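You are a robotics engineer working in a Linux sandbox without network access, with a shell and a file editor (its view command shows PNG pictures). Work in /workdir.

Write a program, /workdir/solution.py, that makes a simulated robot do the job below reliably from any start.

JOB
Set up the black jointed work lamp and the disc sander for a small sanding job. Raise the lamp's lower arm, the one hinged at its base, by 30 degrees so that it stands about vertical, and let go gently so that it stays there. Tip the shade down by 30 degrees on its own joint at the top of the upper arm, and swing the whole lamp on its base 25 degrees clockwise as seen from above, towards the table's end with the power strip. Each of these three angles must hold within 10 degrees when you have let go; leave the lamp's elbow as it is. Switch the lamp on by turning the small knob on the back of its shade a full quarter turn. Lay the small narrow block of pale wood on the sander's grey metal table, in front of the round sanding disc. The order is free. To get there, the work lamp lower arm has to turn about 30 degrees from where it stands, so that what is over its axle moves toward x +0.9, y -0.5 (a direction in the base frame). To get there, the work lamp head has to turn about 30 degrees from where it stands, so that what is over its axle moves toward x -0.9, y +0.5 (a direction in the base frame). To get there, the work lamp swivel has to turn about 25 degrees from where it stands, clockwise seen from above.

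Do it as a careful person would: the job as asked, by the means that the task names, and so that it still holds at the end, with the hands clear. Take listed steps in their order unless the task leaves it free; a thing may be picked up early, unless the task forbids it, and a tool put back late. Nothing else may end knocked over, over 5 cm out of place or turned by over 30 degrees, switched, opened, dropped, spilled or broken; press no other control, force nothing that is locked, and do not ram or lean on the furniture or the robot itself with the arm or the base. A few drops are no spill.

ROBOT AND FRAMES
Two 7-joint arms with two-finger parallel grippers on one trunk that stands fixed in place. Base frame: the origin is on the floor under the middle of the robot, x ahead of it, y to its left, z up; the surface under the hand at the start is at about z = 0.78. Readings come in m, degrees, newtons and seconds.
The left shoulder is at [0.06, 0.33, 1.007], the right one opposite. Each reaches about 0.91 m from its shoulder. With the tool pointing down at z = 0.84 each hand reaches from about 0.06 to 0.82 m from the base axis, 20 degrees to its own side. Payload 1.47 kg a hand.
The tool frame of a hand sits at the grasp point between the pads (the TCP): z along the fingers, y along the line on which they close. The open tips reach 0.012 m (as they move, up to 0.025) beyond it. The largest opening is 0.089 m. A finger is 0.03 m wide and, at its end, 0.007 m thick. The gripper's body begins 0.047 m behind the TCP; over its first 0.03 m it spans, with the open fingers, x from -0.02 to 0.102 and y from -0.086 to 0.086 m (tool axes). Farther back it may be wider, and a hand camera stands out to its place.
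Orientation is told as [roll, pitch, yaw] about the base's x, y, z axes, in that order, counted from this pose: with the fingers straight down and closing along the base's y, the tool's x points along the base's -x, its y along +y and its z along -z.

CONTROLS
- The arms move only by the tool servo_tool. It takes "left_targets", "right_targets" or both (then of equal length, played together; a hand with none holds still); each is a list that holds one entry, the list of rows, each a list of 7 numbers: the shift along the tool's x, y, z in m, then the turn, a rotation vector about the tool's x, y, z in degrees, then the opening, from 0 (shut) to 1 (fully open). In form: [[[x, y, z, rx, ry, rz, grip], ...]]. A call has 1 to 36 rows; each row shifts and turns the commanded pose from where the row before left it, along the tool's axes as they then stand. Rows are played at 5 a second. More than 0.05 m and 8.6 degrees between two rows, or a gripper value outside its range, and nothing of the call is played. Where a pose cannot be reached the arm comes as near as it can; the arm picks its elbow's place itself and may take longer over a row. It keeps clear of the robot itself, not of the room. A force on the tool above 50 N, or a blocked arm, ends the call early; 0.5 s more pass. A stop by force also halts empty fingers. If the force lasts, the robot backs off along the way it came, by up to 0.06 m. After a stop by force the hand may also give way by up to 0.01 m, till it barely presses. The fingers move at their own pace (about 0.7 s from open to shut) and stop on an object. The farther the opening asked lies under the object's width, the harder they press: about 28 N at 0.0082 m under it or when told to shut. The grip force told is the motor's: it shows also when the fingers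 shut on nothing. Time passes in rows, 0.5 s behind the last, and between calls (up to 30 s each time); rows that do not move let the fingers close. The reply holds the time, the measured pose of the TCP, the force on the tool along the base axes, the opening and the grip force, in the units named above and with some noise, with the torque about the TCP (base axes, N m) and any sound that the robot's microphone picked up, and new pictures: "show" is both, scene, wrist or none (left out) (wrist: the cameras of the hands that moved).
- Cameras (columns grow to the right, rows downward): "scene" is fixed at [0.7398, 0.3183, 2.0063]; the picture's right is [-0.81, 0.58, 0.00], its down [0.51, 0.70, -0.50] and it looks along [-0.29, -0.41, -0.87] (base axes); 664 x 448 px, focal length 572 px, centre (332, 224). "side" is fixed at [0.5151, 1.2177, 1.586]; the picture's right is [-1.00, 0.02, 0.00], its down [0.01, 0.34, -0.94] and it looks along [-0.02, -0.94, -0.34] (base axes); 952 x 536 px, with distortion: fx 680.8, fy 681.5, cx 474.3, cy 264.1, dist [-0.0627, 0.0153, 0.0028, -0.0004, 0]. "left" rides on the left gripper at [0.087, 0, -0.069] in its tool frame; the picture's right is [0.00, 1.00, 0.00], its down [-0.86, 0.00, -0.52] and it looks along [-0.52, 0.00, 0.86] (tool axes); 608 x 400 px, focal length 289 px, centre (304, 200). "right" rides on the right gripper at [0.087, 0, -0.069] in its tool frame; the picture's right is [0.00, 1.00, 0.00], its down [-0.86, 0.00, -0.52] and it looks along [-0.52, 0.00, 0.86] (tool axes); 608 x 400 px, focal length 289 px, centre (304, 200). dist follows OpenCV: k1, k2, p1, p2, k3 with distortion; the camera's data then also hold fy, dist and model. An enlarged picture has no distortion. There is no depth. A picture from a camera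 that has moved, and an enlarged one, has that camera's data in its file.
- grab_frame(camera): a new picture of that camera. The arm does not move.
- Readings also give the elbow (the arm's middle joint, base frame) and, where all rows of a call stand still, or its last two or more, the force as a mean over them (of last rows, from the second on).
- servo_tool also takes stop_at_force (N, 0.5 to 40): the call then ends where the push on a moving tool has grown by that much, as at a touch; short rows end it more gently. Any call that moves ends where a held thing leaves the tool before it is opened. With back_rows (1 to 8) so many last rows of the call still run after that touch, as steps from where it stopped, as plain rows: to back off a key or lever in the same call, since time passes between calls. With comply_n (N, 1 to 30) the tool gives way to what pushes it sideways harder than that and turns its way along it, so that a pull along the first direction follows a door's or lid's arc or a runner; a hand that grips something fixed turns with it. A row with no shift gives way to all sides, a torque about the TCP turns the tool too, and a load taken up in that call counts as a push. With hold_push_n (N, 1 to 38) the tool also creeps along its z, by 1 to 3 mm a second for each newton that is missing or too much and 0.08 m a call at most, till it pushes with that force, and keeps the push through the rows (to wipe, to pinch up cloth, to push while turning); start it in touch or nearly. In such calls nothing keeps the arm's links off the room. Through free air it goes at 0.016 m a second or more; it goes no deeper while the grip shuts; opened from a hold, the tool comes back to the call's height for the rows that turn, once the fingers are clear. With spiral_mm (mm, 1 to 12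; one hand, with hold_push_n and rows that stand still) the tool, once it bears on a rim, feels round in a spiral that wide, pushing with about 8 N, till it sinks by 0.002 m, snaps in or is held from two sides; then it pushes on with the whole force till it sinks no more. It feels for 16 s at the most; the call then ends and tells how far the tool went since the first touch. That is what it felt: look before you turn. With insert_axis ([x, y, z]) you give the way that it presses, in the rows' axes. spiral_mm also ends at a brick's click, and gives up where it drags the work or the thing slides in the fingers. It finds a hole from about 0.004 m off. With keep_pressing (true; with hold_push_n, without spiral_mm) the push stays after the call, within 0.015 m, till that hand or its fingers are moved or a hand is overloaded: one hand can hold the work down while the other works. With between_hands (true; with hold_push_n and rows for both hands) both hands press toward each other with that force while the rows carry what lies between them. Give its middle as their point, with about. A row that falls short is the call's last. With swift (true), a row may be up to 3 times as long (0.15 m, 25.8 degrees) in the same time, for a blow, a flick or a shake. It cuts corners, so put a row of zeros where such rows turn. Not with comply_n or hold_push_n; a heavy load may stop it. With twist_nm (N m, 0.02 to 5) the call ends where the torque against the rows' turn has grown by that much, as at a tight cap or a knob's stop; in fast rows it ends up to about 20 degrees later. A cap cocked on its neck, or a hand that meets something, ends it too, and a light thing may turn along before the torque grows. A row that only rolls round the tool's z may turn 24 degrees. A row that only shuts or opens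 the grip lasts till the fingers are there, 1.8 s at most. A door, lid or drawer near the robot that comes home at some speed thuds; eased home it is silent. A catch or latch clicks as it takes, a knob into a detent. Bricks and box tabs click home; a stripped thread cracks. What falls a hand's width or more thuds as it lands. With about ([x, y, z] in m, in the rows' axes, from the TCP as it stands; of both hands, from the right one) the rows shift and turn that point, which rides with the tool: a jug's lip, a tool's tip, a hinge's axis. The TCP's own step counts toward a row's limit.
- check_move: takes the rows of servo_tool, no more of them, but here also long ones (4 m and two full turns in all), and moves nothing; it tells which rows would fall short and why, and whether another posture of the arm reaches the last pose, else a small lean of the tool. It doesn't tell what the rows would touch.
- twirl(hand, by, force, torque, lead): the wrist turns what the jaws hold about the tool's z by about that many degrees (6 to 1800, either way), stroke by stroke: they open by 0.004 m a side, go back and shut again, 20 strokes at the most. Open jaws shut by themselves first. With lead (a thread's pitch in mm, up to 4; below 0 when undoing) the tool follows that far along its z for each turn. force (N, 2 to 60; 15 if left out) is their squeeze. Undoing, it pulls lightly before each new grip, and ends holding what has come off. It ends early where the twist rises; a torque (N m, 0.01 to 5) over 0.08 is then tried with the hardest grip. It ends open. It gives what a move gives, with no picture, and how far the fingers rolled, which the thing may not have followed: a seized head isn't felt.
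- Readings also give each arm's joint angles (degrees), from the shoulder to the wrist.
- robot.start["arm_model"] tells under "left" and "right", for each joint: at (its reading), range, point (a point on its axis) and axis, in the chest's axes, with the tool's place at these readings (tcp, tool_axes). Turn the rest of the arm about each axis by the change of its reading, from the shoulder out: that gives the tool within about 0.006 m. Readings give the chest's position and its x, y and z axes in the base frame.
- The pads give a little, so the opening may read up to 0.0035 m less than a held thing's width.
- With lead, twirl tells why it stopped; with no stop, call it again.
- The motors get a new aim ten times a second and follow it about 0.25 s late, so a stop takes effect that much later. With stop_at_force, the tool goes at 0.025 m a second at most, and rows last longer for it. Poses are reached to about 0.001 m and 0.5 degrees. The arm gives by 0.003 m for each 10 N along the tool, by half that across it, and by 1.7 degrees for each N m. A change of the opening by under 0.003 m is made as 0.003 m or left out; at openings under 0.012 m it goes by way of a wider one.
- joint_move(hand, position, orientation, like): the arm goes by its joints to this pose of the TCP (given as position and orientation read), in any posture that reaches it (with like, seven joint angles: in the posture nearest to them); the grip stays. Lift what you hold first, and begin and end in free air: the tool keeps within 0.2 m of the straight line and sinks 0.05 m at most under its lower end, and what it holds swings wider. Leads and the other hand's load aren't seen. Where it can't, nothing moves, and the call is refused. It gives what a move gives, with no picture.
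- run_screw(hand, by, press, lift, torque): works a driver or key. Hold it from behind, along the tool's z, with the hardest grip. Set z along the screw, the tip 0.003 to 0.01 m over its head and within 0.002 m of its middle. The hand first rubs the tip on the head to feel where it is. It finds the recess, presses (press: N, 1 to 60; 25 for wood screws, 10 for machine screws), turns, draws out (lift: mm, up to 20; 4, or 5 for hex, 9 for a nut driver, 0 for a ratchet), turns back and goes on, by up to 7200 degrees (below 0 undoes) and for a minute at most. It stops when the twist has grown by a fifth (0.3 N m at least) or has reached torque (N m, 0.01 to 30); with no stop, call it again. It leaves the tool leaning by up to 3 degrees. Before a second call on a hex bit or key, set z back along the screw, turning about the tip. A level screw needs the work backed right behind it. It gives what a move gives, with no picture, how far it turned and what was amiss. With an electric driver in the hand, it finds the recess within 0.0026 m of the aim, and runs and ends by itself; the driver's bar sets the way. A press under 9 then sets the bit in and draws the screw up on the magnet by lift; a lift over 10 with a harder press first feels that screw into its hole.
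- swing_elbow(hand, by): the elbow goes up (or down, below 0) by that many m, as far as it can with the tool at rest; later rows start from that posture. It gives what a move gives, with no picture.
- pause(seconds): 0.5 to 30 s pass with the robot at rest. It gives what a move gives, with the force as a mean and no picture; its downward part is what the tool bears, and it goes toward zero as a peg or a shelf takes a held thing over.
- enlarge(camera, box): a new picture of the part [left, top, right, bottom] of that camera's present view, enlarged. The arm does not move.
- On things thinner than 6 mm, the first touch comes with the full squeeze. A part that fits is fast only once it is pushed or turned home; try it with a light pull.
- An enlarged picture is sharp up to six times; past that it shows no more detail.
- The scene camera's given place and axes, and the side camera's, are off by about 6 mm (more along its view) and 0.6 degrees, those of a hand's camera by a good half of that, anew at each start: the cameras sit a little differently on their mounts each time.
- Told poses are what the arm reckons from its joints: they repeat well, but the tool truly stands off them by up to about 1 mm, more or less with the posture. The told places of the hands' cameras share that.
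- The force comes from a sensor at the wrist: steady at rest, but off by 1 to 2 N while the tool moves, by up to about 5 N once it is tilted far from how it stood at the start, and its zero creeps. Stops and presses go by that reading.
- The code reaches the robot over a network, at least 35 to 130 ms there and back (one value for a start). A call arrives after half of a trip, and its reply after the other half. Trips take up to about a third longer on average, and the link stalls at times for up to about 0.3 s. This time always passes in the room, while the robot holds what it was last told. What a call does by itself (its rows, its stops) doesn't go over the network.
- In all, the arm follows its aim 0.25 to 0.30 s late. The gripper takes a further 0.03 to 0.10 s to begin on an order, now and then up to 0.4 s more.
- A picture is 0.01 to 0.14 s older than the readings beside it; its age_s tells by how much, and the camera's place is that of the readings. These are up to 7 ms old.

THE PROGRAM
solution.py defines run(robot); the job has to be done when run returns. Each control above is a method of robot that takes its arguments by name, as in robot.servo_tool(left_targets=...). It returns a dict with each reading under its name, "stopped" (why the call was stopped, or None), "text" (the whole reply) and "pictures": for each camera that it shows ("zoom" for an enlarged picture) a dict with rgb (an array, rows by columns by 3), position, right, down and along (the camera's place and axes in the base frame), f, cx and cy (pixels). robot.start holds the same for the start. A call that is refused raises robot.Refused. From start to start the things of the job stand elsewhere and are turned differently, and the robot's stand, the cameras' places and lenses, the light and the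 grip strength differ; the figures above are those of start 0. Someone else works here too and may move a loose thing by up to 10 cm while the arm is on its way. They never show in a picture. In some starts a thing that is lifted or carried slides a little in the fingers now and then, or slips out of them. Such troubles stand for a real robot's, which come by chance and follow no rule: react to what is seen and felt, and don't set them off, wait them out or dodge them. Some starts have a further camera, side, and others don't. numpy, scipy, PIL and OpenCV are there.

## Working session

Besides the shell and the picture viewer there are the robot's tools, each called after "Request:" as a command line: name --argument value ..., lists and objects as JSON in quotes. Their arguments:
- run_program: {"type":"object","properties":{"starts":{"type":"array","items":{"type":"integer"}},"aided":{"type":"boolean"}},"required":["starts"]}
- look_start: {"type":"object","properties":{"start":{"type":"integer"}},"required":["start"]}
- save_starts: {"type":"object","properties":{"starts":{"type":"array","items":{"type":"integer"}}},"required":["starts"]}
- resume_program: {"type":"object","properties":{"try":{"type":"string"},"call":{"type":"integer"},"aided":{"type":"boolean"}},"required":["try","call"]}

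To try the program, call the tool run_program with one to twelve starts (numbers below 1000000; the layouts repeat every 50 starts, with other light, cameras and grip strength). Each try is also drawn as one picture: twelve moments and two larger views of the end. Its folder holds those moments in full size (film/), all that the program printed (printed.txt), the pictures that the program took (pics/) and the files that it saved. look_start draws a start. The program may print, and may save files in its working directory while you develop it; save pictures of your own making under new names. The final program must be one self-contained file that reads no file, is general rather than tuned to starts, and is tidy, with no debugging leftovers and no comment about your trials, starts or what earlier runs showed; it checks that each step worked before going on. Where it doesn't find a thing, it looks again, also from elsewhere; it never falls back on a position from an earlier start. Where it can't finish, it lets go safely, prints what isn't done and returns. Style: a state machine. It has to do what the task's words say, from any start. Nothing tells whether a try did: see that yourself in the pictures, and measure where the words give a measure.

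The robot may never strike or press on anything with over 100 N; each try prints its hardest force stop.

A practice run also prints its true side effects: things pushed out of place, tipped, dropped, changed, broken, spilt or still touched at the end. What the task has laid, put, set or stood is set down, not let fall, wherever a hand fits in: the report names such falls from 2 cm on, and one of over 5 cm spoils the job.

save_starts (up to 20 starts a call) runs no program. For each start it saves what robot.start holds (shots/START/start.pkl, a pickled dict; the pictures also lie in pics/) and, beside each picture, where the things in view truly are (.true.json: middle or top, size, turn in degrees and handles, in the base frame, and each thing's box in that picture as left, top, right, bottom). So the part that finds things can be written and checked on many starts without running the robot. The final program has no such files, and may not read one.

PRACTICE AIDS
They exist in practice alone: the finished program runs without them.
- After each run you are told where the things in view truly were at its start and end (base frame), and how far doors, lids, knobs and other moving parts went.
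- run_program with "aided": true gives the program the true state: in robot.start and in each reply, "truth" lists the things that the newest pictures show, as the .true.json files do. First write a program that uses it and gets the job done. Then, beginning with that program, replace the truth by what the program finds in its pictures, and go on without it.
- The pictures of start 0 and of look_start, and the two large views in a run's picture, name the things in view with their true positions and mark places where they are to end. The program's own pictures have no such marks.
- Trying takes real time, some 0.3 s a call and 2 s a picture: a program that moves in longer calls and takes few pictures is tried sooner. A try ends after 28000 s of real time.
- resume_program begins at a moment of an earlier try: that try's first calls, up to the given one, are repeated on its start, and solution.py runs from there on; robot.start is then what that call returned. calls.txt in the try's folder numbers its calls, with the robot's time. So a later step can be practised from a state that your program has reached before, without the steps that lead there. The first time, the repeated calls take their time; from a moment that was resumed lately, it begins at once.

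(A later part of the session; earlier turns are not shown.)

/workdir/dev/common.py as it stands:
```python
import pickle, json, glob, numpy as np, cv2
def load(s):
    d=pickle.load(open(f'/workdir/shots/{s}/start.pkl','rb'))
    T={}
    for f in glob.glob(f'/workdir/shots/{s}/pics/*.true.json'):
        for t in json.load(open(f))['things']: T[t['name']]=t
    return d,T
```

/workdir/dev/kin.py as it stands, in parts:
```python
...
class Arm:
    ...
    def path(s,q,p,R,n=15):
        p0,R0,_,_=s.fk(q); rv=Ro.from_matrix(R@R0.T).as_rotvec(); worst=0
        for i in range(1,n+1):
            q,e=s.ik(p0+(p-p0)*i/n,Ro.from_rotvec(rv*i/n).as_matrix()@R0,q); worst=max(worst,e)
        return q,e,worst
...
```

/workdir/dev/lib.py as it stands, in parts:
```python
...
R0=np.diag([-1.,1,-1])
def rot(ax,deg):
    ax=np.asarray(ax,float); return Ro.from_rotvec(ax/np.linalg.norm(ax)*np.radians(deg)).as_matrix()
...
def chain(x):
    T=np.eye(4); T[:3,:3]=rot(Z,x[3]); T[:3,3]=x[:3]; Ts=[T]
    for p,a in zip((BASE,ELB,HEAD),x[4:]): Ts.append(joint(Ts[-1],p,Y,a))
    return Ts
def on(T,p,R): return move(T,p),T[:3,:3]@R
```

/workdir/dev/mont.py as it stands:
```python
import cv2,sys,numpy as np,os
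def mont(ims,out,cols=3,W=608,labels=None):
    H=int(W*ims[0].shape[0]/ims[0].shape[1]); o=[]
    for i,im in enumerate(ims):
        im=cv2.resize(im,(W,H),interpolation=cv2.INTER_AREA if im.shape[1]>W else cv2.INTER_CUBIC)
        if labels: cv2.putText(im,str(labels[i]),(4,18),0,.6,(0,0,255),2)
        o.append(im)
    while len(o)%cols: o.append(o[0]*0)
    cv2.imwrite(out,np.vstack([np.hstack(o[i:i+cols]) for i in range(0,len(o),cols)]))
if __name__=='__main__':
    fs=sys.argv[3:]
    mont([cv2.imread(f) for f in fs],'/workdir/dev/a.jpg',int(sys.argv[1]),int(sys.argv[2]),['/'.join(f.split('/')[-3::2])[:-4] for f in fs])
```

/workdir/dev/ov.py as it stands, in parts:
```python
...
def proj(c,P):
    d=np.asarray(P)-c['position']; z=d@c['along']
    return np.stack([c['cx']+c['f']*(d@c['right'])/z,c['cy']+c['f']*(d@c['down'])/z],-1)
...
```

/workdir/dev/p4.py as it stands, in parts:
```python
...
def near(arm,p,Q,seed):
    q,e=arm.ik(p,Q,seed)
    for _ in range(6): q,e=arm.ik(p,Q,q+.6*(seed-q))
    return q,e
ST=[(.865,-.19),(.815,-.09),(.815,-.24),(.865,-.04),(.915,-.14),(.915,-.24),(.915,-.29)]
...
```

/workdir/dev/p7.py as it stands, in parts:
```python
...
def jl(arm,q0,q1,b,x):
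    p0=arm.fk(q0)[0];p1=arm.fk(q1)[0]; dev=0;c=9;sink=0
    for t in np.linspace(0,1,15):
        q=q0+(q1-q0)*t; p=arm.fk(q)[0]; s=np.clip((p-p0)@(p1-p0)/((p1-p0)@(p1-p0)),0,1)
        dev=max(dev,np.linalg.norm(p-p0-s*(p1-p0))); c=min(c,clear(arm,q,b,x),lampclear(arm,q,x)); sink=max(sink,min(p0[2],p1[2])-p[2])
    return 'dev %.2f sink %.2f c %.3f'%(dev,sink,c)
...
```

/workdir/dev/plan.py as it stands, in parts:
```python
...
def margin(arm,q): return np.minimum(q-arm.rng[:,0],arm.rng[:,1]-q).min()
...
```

View /workdir/runs/007_start0/film.png

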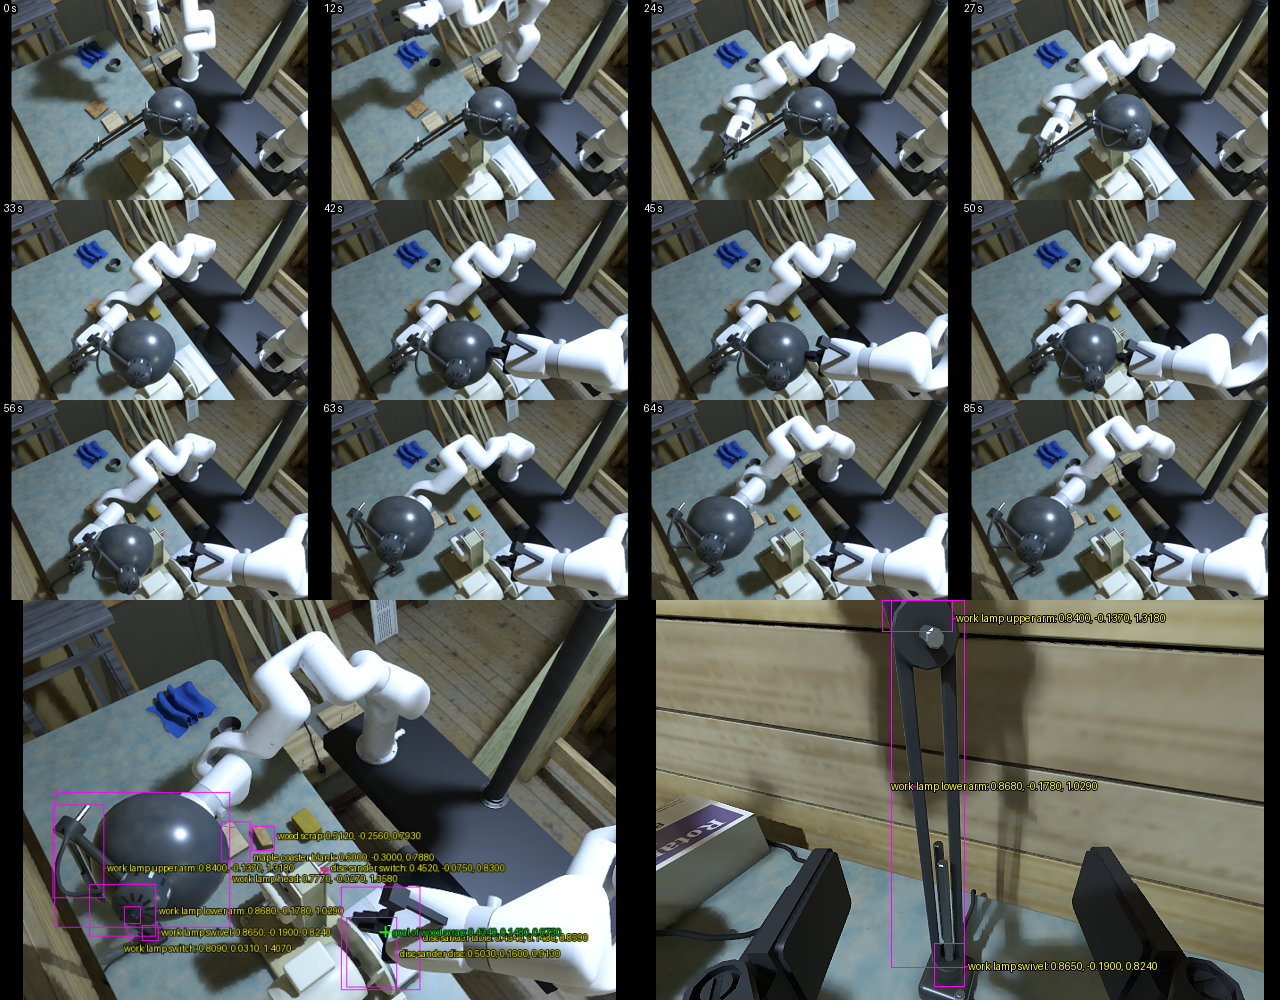

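```bash
cd /workdir/dev; cat > v1.py <<'E'
import sys; sys.path.insert(0,'/workdir/dev')
from common import *; from ov import *; from mont import mont
ims=[];lab=[]
for s in range(20):
    d,T=load(s); b=T['wood scrap']; c=d['pictures']['right']; c={k:(np.array(v) if isinstance(v,list) else v) for k,v in c.items()}
    p=proj(c,np.array(b['centre'])); im=np.pad(c['rgb'][...,::-1],((80,80),(80,80),(0,0)))
    x,y=np.round(p).astype(int)+80; ims.append(np.ascontiguousarray(im[y-40:y+40,x-50:x+50])); lab.append('%d %d'%(s,b['yaw']))
    print(s,b['centre'],b['yaw'],T['work lamp swivel']['pivot'],np.round(np.array(b['centre'])-T['work lamp swivel']['pivot']+[.865,-.19,.78],3),np.round(np.array(T['disc sander disc']['pivot'])-T['work lamp swivel']['pivot'],3))
mont(ims,'a.jpg',5,300,lab)
E
python3 v1.py
```

```text
0 [0.512, -0.256, 0.793] 86.0 [0.865, -0.19, 0.78] [ 0.512 -0.256  0.793] [-0.365  0.35   0.133]
1 [0.463, -0.407, 0.793] 134.0 [0.865, -0.14, 0.78] [ 0.463 -0.457  0.793] [-0.365  0.35   0.133]
2 [0.419, -0.396, 0.793] 69.0 [0.865, -0.14, 0.78] [ 0.419 -0.446  0.793] [-0.365  0.35   0.133]
3 [0.498, -0.416, 0.793] -140.0 [0.865, -0.19, 0.78] [ 0.498 -0.416  0.793] [-0.365  0.35   0.133]
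4 [0.379, -0.232, 0.793] -58.0 [0.815, -0.14, 0.78] [ 0.429 -0.282  0.793] [-0.365  0.35   0.133]
5 [0.534, -0.434, 0.793] -97.0 [0.865, -0.09, 0.78] [ 0.534 -0.534  0.793] [-0.365  0.35   0.133]
6 [0.501, -0.412, 0.793] -114.0 [0.865, -0.14, 0.78] [ 0.501 -0.462  0.793] [-0.365  0.35   0.133]
7 [0.384, -0.411, 0.793] -116.0 [0.865, -0.19, 0.78] [ 0.384 -0.411  0.793] [-0.365  0.35   0.133]
8 [0.538, -0.449, 0.793] -51.0 [0.865, -0.09, 0.78] [ 0.538 -0.549  0.793] [-0.365  0.35   0.133]
9 [0.51, -0.3, 0.793] -83.0 [0.915, -0.24, 0.78] [ 0.46  -0.25   0.793] [-0.365  0.35   0.133]
10 [0.506, -0.452, 0.793] 160.0 [0.865, -0.24, 0.78] [ 0.506 -0.402  0.793] [-0.365  0.35   0.133]
11 [0.49, -0.573, 0.793] -55.0 [0.865, -0.19, 0.78] [ 0.49  -0.573  0.793] [-0.365  0.35   0.133]
12 [0.425, -0.525, 0.793] 110.0 [0.815, -0.19, 0.78] [ 0.475 -0.525  0.793] [-0.365  0.35   0.133]
13 [0.518, -0.503, 0.793] -32.0 [0.865, -0.19, 0.78] [ 0.518 -0.503  0.793] [-0.365  0.35   0.133]
14 [0.449, -0.18, 0.793] 39.0 [0.815, -0.14, 0.78] [ 0.499 -0.23   0.793] [-0.365  0.35   0.133]
15 [0.482, -0.485, 0.793] -9.0 [0.865, -0.19, 0.78] [ 0.482 -0.485  0.793] [-0.365  0.35   0.133]
16 [0.406, -0.406, 0.793] -46.0 [0.865, -0.19, 0.78] [ 0.406 -0.406  0.793] [-0.365  0.35   0.133]
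17 [0.5, -0.409, 0.793] 91.0 [0.865, -0.19, 0.78] [ 0.5   -0.409  0.793] [-0.365  0.35   0.133]
18 [0.474, -0.282, 0.793] -53.0 [0.865, -0.19, 0.78] [ 0.474 -0.282  0.793] [-0.365  0.35   0.133]
19 [0.5, -0.387, 0.793] 30.0 [0.865, -0.09, 0.78] [ 0.5   -0.487  0.793] [-0.365  0.35   0.133]
```

View /workdir/dev/a.jpg

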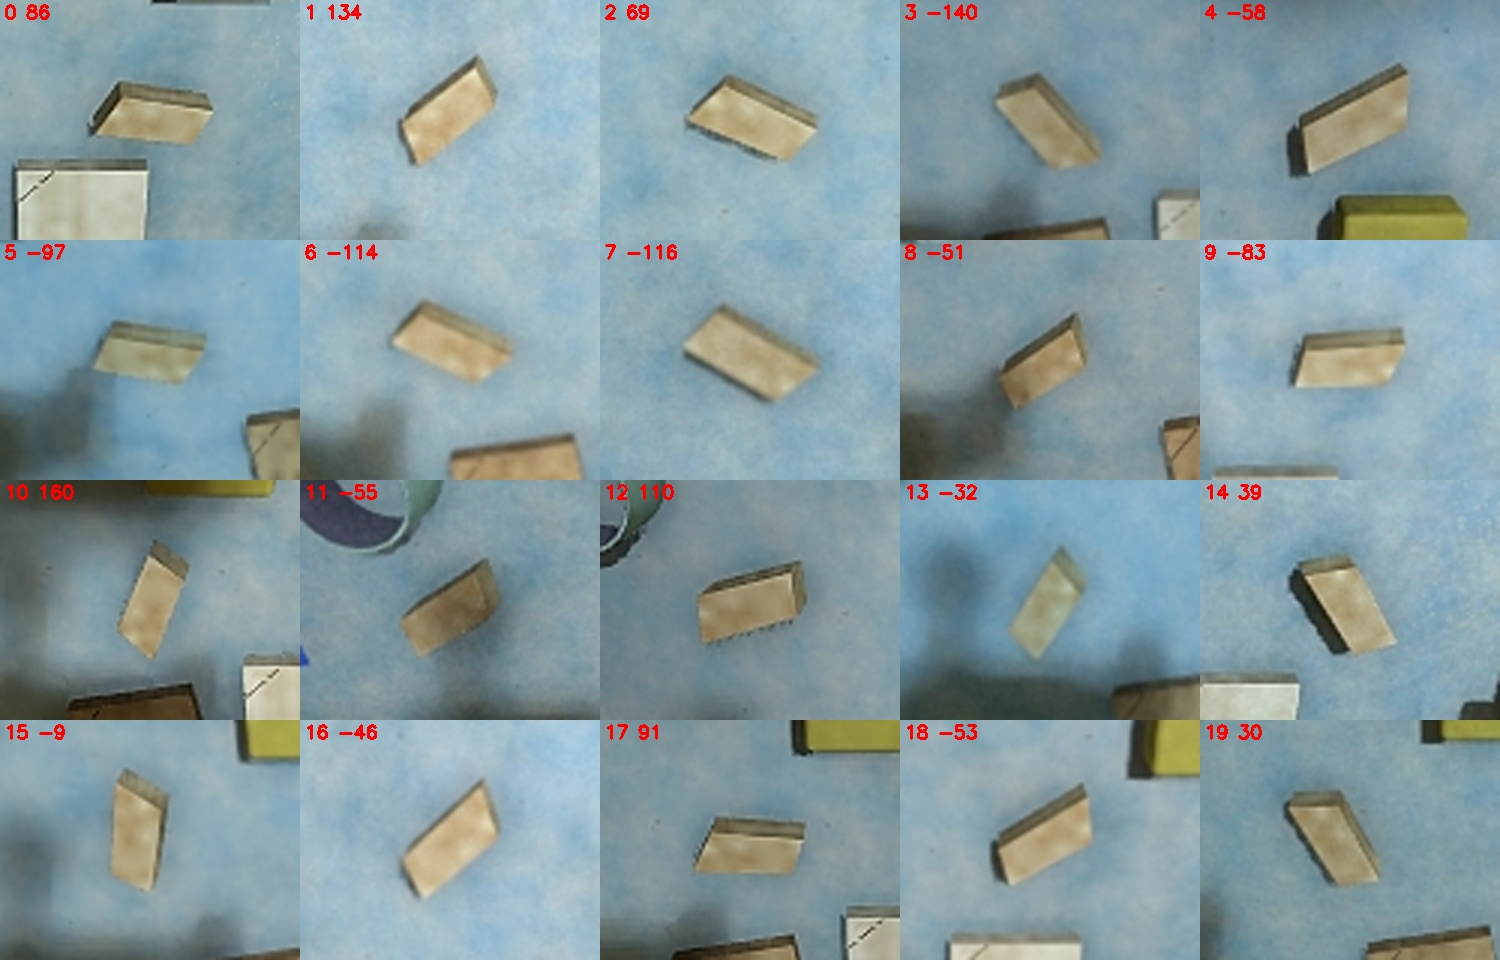

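```bash
cd /workdir/dev; cat > v2.py <<'E'
import sys; sys.path.insert(0,'/workdir/dev')
from common import *; from ov import *; from mont import mont
ims=[];lab=[]
for s in (0,4,5,9):
    d,T=load(s); o=np.array(T['work lamp swivel']['pivot'])-[.865,-.19,.78]
    for n in ('left','scene','side'):
        c=d['pictures'][n]; c={k:(np.array(v) if isinstance(v,list) else v) for k,v in c.items()}
        p=proj(c,o+[.47,.15,.9]); im=np.pad(c['rgb'][...,::-1],((180,180),(180,180),(0,0)))
        h=130 if n=='left' else 90
        x,y=np.round(p).astype(int)+180; ims.append(np.ascontiguousarray(im[y-h:y+h,x-int(h*1.3):x+int(h*1.3)])); lab.append('%d %s'%(s,n))
mont(ims,'a.jpg',3,480,lab)
E
python3 v2.py
```

```text
(no output)
```

View /workdir/dev/a.jpg

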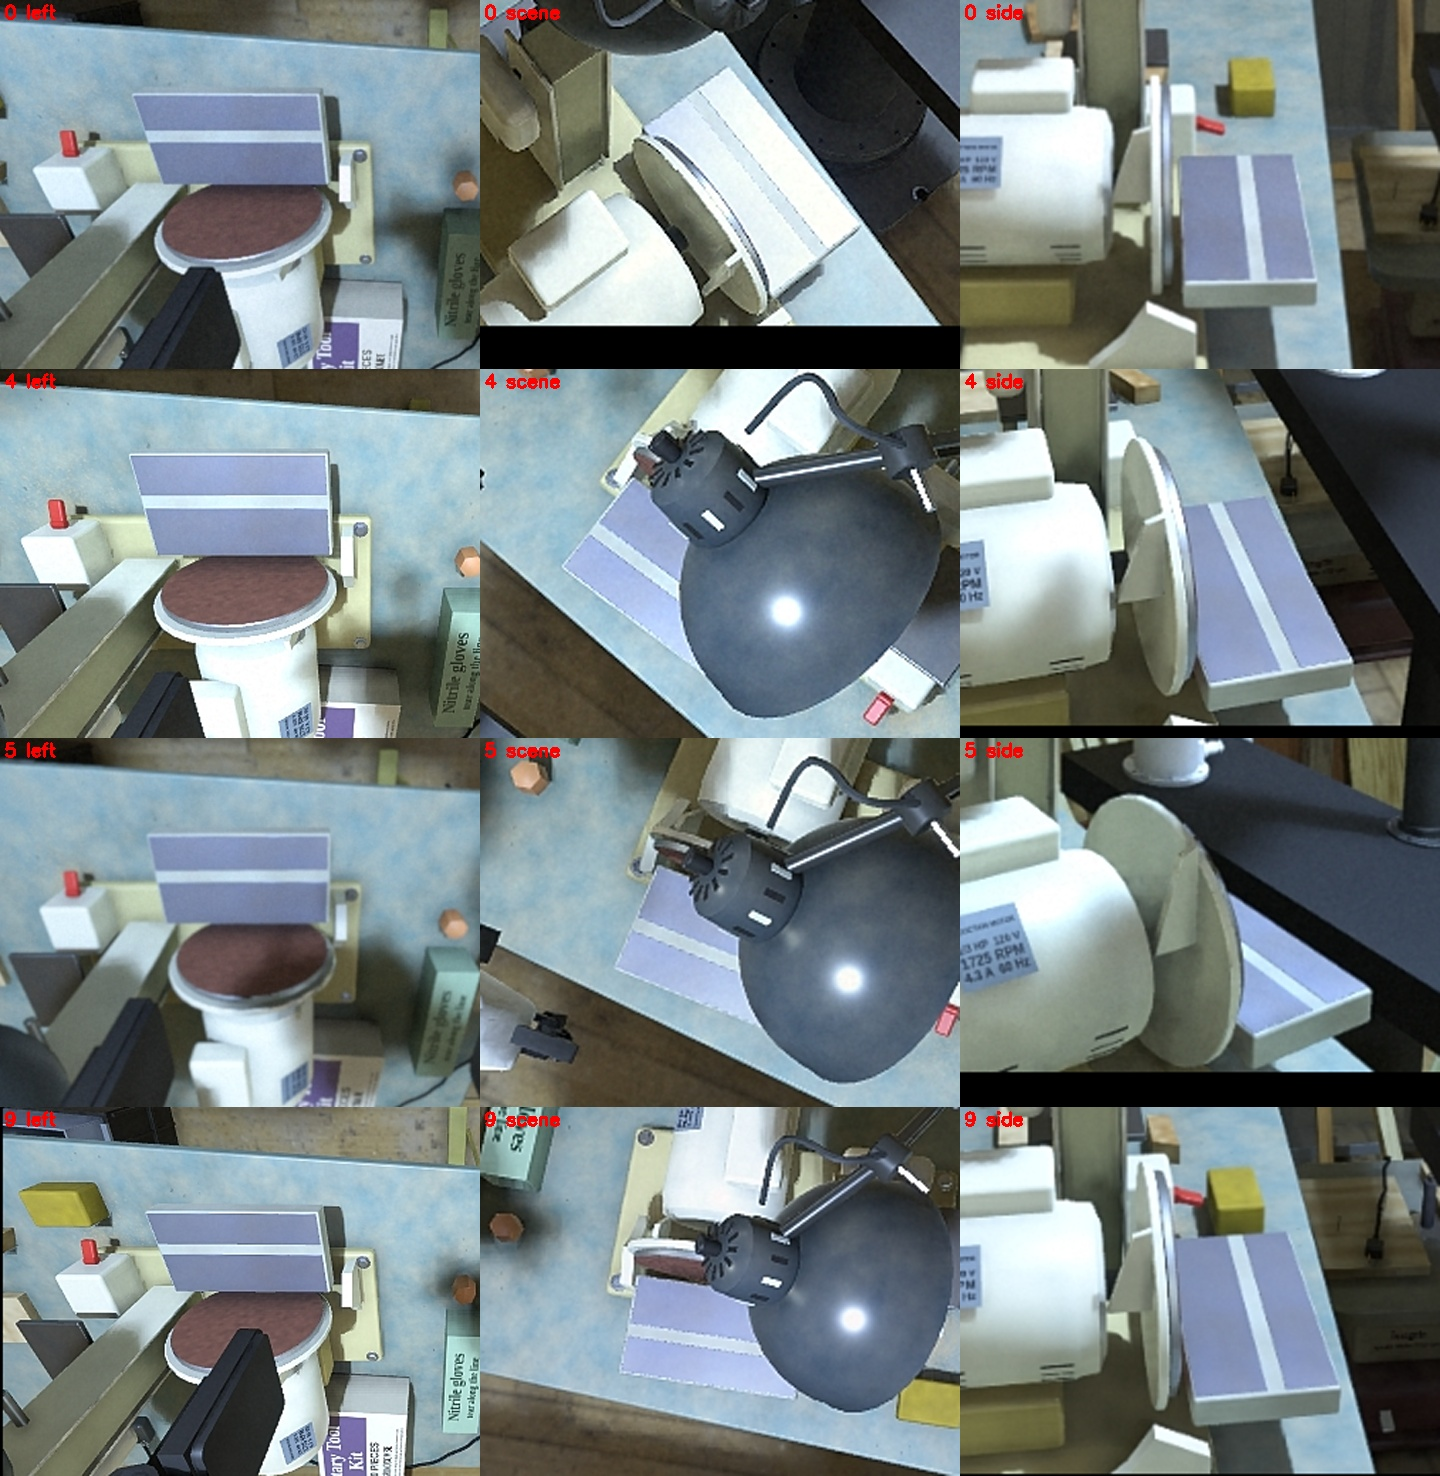

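```bash
cd /workdir; ls runs/004_start1/pics runs/003_start0/pics | grep png | tr '\n' ' '; cat dev/e2.py; python3 dev/mont.py 2 760 $(ls runs/004_start1/pics/*left.png | sed -n 2,5p)
```

```text
000_left.png 000_right.png 000_scene.png 000_side.png 002_left.png 004_left.png 007_left.png 011_left.png 013_left.png 015_left.png 019_right.png 022_right.png 024_right.png 027_right.png 029_right.png 032_right.png 000_left.png 000_right.png 000_scene.png 000_side.png 002_left.png 004_left.png 011_left.png 018_left.png 026_left.png 033_left.png 035_left.png 035_scene.png 036_scene.png def run(robot):
    L=Hand(robot,'left'); R=Hand(robot,'right')
    T={x['name']:x for x in robot.start['truth']}
    k=np.array(T['work lamp switch']['pivot']); n=-unit(T['work lamp switch']['axis'])
    Rk=frame(-n,[-1,0,0])@rot(Z,-90 if k[1]<.15 else -180)
    L.follow([(k+n*.13+[0,.05,0],Rk),(k+n*.08,Rk)],grip=.45); L.say('pre')
    L.go(k+n*.03,Rk,stop_at_force=4,show='wrist'); L.say('at')
    L.still(grip=0,n=5,show='wrist'); L.say('shut')
    p=L.p.copy()
    for a in range(10,121,10):
        L.go(p,Rk@rot(Z,a)); L.still(show='wrist' if a%30==0 else 'none'); L.say(a); print('   twist',L.T@-n)
    L.still(grip=.45,n=4); L.go(k+n*.08,show='both'); L.say('off')
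    truth(robot)
```

View /workdir/dev/a.jpg

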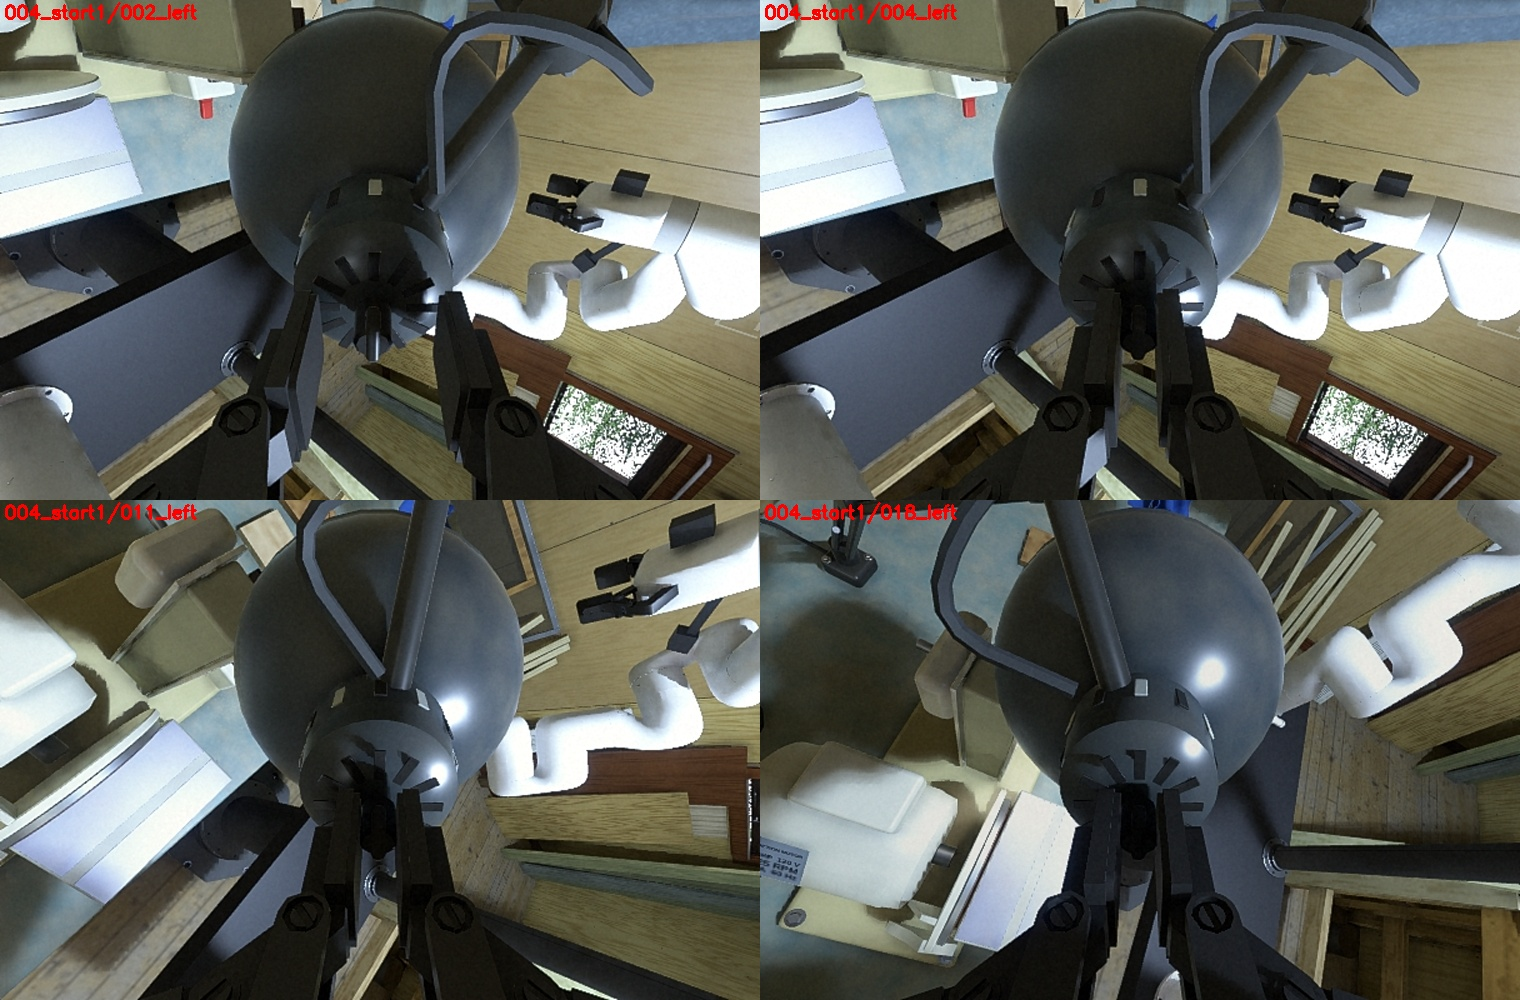

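```bash
cd /workdir/dev; cat > p9.py <<'E'
from p7 import *
print('place')
for b in [(.865,-.19),(.815,-.24),(.815,-.09),(.865,-.09),(.915,-.14),(.915,-.09),(.865,-.04),(.915,-.04)]:
    o=np.array([b[0]-.865,b[1]+.19,0]); out=[]
    for tilt,yaw in ((0,0),(15,0),(15,15),(25,0)):
        Q=rot(Z,yaw)@rot(Y,-tilt)@R0; q=AR.q0; c=9;E=0;m=999
        for p in ([.45,-.4,.9],[.40,-.2,.93],[.40,.05,.93],[.434,.148,.93],[.434,.148,.9],[.434,.148,1.0]):
            q,e,w=AR.path(q,o+p,Q,6); E=max(E,w); m=min(m,margin(AR,q))
        out.append('%d %s'%(E*1000,q.round().astype(int) if tilt==0 else int(m)))
    print(b,' | '.join(out))
print('return')
LOOK=np.array([68,-77,-42,114,-9,49,-34.])
for back,up in ((.14,.10),(.18,.08),(.22,.06)):
  for b in ST:
    out=[]
    for x in ([*b,.78,148.6,0,0,0],[*b,.78,123.6,-30,0,30]):
        P,Q=on(chain(x)[1],g,G)
        q3,e3=near(AR,P-Q[:,2]*.06,Q,np.array([25,52,-40,98,-35,-82,14.]))
        q2,e2,_=AR.path(q3,P-Q[:,2]*back+Z*up,Q)
        out.append('%s e%d %s'%(q2.round().astype(int),e2*1000,jl(AR,LOOK,q2,b,x)))
    print(back,up,b,' | '.join(out))
E
python3 p9.py
```

```text
place
(0.865, -0.19) 0 [  88   38  -56   74   31   83 -145] | 0 28 | 13 0 | 0 24
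(0.815, -0.24) 0 [ 105   22  -62   96   20   74 -141] | 0 20 | 0 6 | 0 13
(0.815, -0.09) 0 [  78   49  -40   47   29   92 -130] | 0 23 | 0 24 | 0 16
(0.865, -0.09) 7 [  57   57   -1   26    1   96 -123] | 0 31 | 0 24 | 0 25
(0.915, -0.14) 88 [ 175  -51  -97   84  -52   78 -102] | 0 30 | 69 0 | 0 34
(0.915, -0.09) 140 [175 -55 -95  81 -57  75 -96] | 0 33 | 108 0 | 0 34
(0.865, -0.04) 37 [  59   61    0   20    0   95 -121] | 11 29 | 0 25 | 0 26
(0.915, -0.04) 171 [175 -57 -92  83 -62  72 -93] | 28 22 | 18 21 | 10 30
return
0.14 0.1 (0.865, -0.19) [ 25  41 -46 107 -44 -90  17] e0 dev 0.19 sink 0.00 c 0.118 | [ 31  22 -38 113 -31 -48  32] e0 dev 0.13 sink 0.00 c 0.036
0.14 0.1 (0.815, -0.09) [ 42  30 -45 123 -38 -83   5] e0 dev 0.16 sink 0.00 c 0.133 | [ 51  15 -37 124  -6 -44  10] e0 dev 0.11 sink 0.00 c 0.049
0.14 0.1 (0.815, -0.24) [ 19  34 -45 117 -52 -95  11] e0 dev 0.18 sink 0.00 c 0.106 | [ 31  14 -43 124 -38 -53  31] e0 dev 0.11 sink 0.00 c 0.028
0.14 0.1 (0.865, -0.04) [ 40  37 -40 110 -33 -75   9] e0 dev 0.18 sink 0.00 c 0.140 | [ 49  26 -35 109  -3 -39  14] e0 dev 0.13 sink 0.00 c 0.054
0.14 0.1 (0.915, -0.14) [ 24  46 -41  94 -40 -81  20] e0 dev 0.22 sink 0.00 c 0.124 | [ 30  30 -33 100 -27 -42  33] e0 dev 0.16 sink 0.00 c 0.043
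0.14 0.1 (0.915, -0.24) [ 13  50 -43  87 -44 -89  26] e0 dev 0.23 sink 0.00 c 0.110 | [ 19  32 -36  97 -41 -50  46] e0 dev 0.17 sink 0.00 c 0.026
0.14 0.1 (0.915, -0.29) [  6  53 -43  80 -46 -92  29] e0 dev 0.24 sink 0.00 c 0.101 | [ 13  34 -37  92 -46 -54  52] e0 dev 0.18 sink 0.00 c 0.015
0.18 0.08 (0.865, -0.19) [ 22  40 -44 113 -46 -95  11] e0 dev 0.19 sink 0.00 c 0.133 | [ 34  17 -40 124 -29 -53  26] e0 dev 0.12 sink 0.00 c 0.070
0.18 0.08 (0.815, -0.09) [ 41  31 -47 130 -39 -90   2] e0 dev 0.16 sink 0.00 c 0.150 | [ 54  10 -38 134  -4 -49   5] e0 dev 0.11 sink 0.00 c 0.081
0.18 0.08 (0.815, -0.24) [  5  30 -31 123 -60 -95   2] e0 dev 0.17 sink 0.00 c 0.119 | [ 33   9 -45 134 -37 -57  25] e0 dev 0.11 sink 0.00 c 0.057
0.18 0.08 (0.865, -0.04) [ 40  37 -42 118 -33 -82   5] e0 dev 0.18 sink 0.00 c 0.151 | [ 53  21 -36 119  -1 -45  10] e0 dev 0.13 sink 0.00 c 0.085
0.18 0.08 (0.915, -0.14) [ 24  46 -43 102 -40 -88  16] e0 dev 0.21 sink 0.00 c 0.134 | [ 34  26 -36 111 -24 -48  28] e0 dev 0.14 sink 0.00 c 0.077
0.18 0.08 (0.915, -0.24) [ 12  50 -44  94 -45 -95  22] e0 dev 0.22 sink 0.00 c 0.122 | [ 22  28 -38 108 -39 -55  40] e0 dev 0.15 sink 0.00 c 0.061
0.18 0.08 (0.915, -0.29) [  1  51 -37  88 -51 -95  22] e0 dev 0.23 sink 0.00 c 0.110 | [ 16  30 -40 104 -44 -59  45] e0 dev 0.16 sink 0.00 c 0.051
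0.22 0.06 (0.865, -0.19) [  8  36 -31 120 -54 -95   1] e0 dev 0.19 sink 0.00 c 0.131 | [ 36  13 -42 133 -28 -58  21] e0 dev 0.11 sink 0.00 c 0.099
0.22 0.06 (0.815, -0.09) [ 34  30 -41 137 -42 -95  -5] e0 dev 0.17 sink 0.00 c 0.157 | [ 55   5 -38 143  -2 -55   1] e0 dev 0.11 sink 0.00 c 0.107
0.22 0.06 (0.815, -0.24) [-11  30 -18 127 -67 -95  -6] e0 dev 0.18 sink 0.00 c 0.113 | [ 33   5 -47 142 -38 -61  20] e0 dev 0.10 sink 0.00 c 0.083
0.22 0.06 (0.865, -0.04) [ 40  37 -43 125 -34 -90   2] e0 dev 0.18 sink 0.00 c 0.164 | [ 56  17 -37 129   2 -50   6] e0 dev 0.12 sink 0.00 c 0.116
0.22 0.06 (0.915, -0.14) [ 24  46 -44 109 -41 -95  13] e0 dev 0.20 sink 0.00 c 0.145 | [ 37  22 -38 122 -22 -53  23] e0 dev 0.13 sink 0.00 c 0.113
0.22 0.06 (0.915, -0.24) [  1  46 -31 101 -54 -95  11] e0 dev 0.21 sink 0.00 c 0.117 | [ 24  24 -41 119 -38 -60  34] e0 dev 0.14 sink 0.00 c 0.092
0.22 0.06 (0.915, -0.29) [ -9  48 -26  94 -60 -95  13] e0 dev 0.22 sink 0.00 c 0.106 | [ 18  27 -42 114 -44 -65  40] e0 dev 0.15 sink 0.00 c 0.080
```

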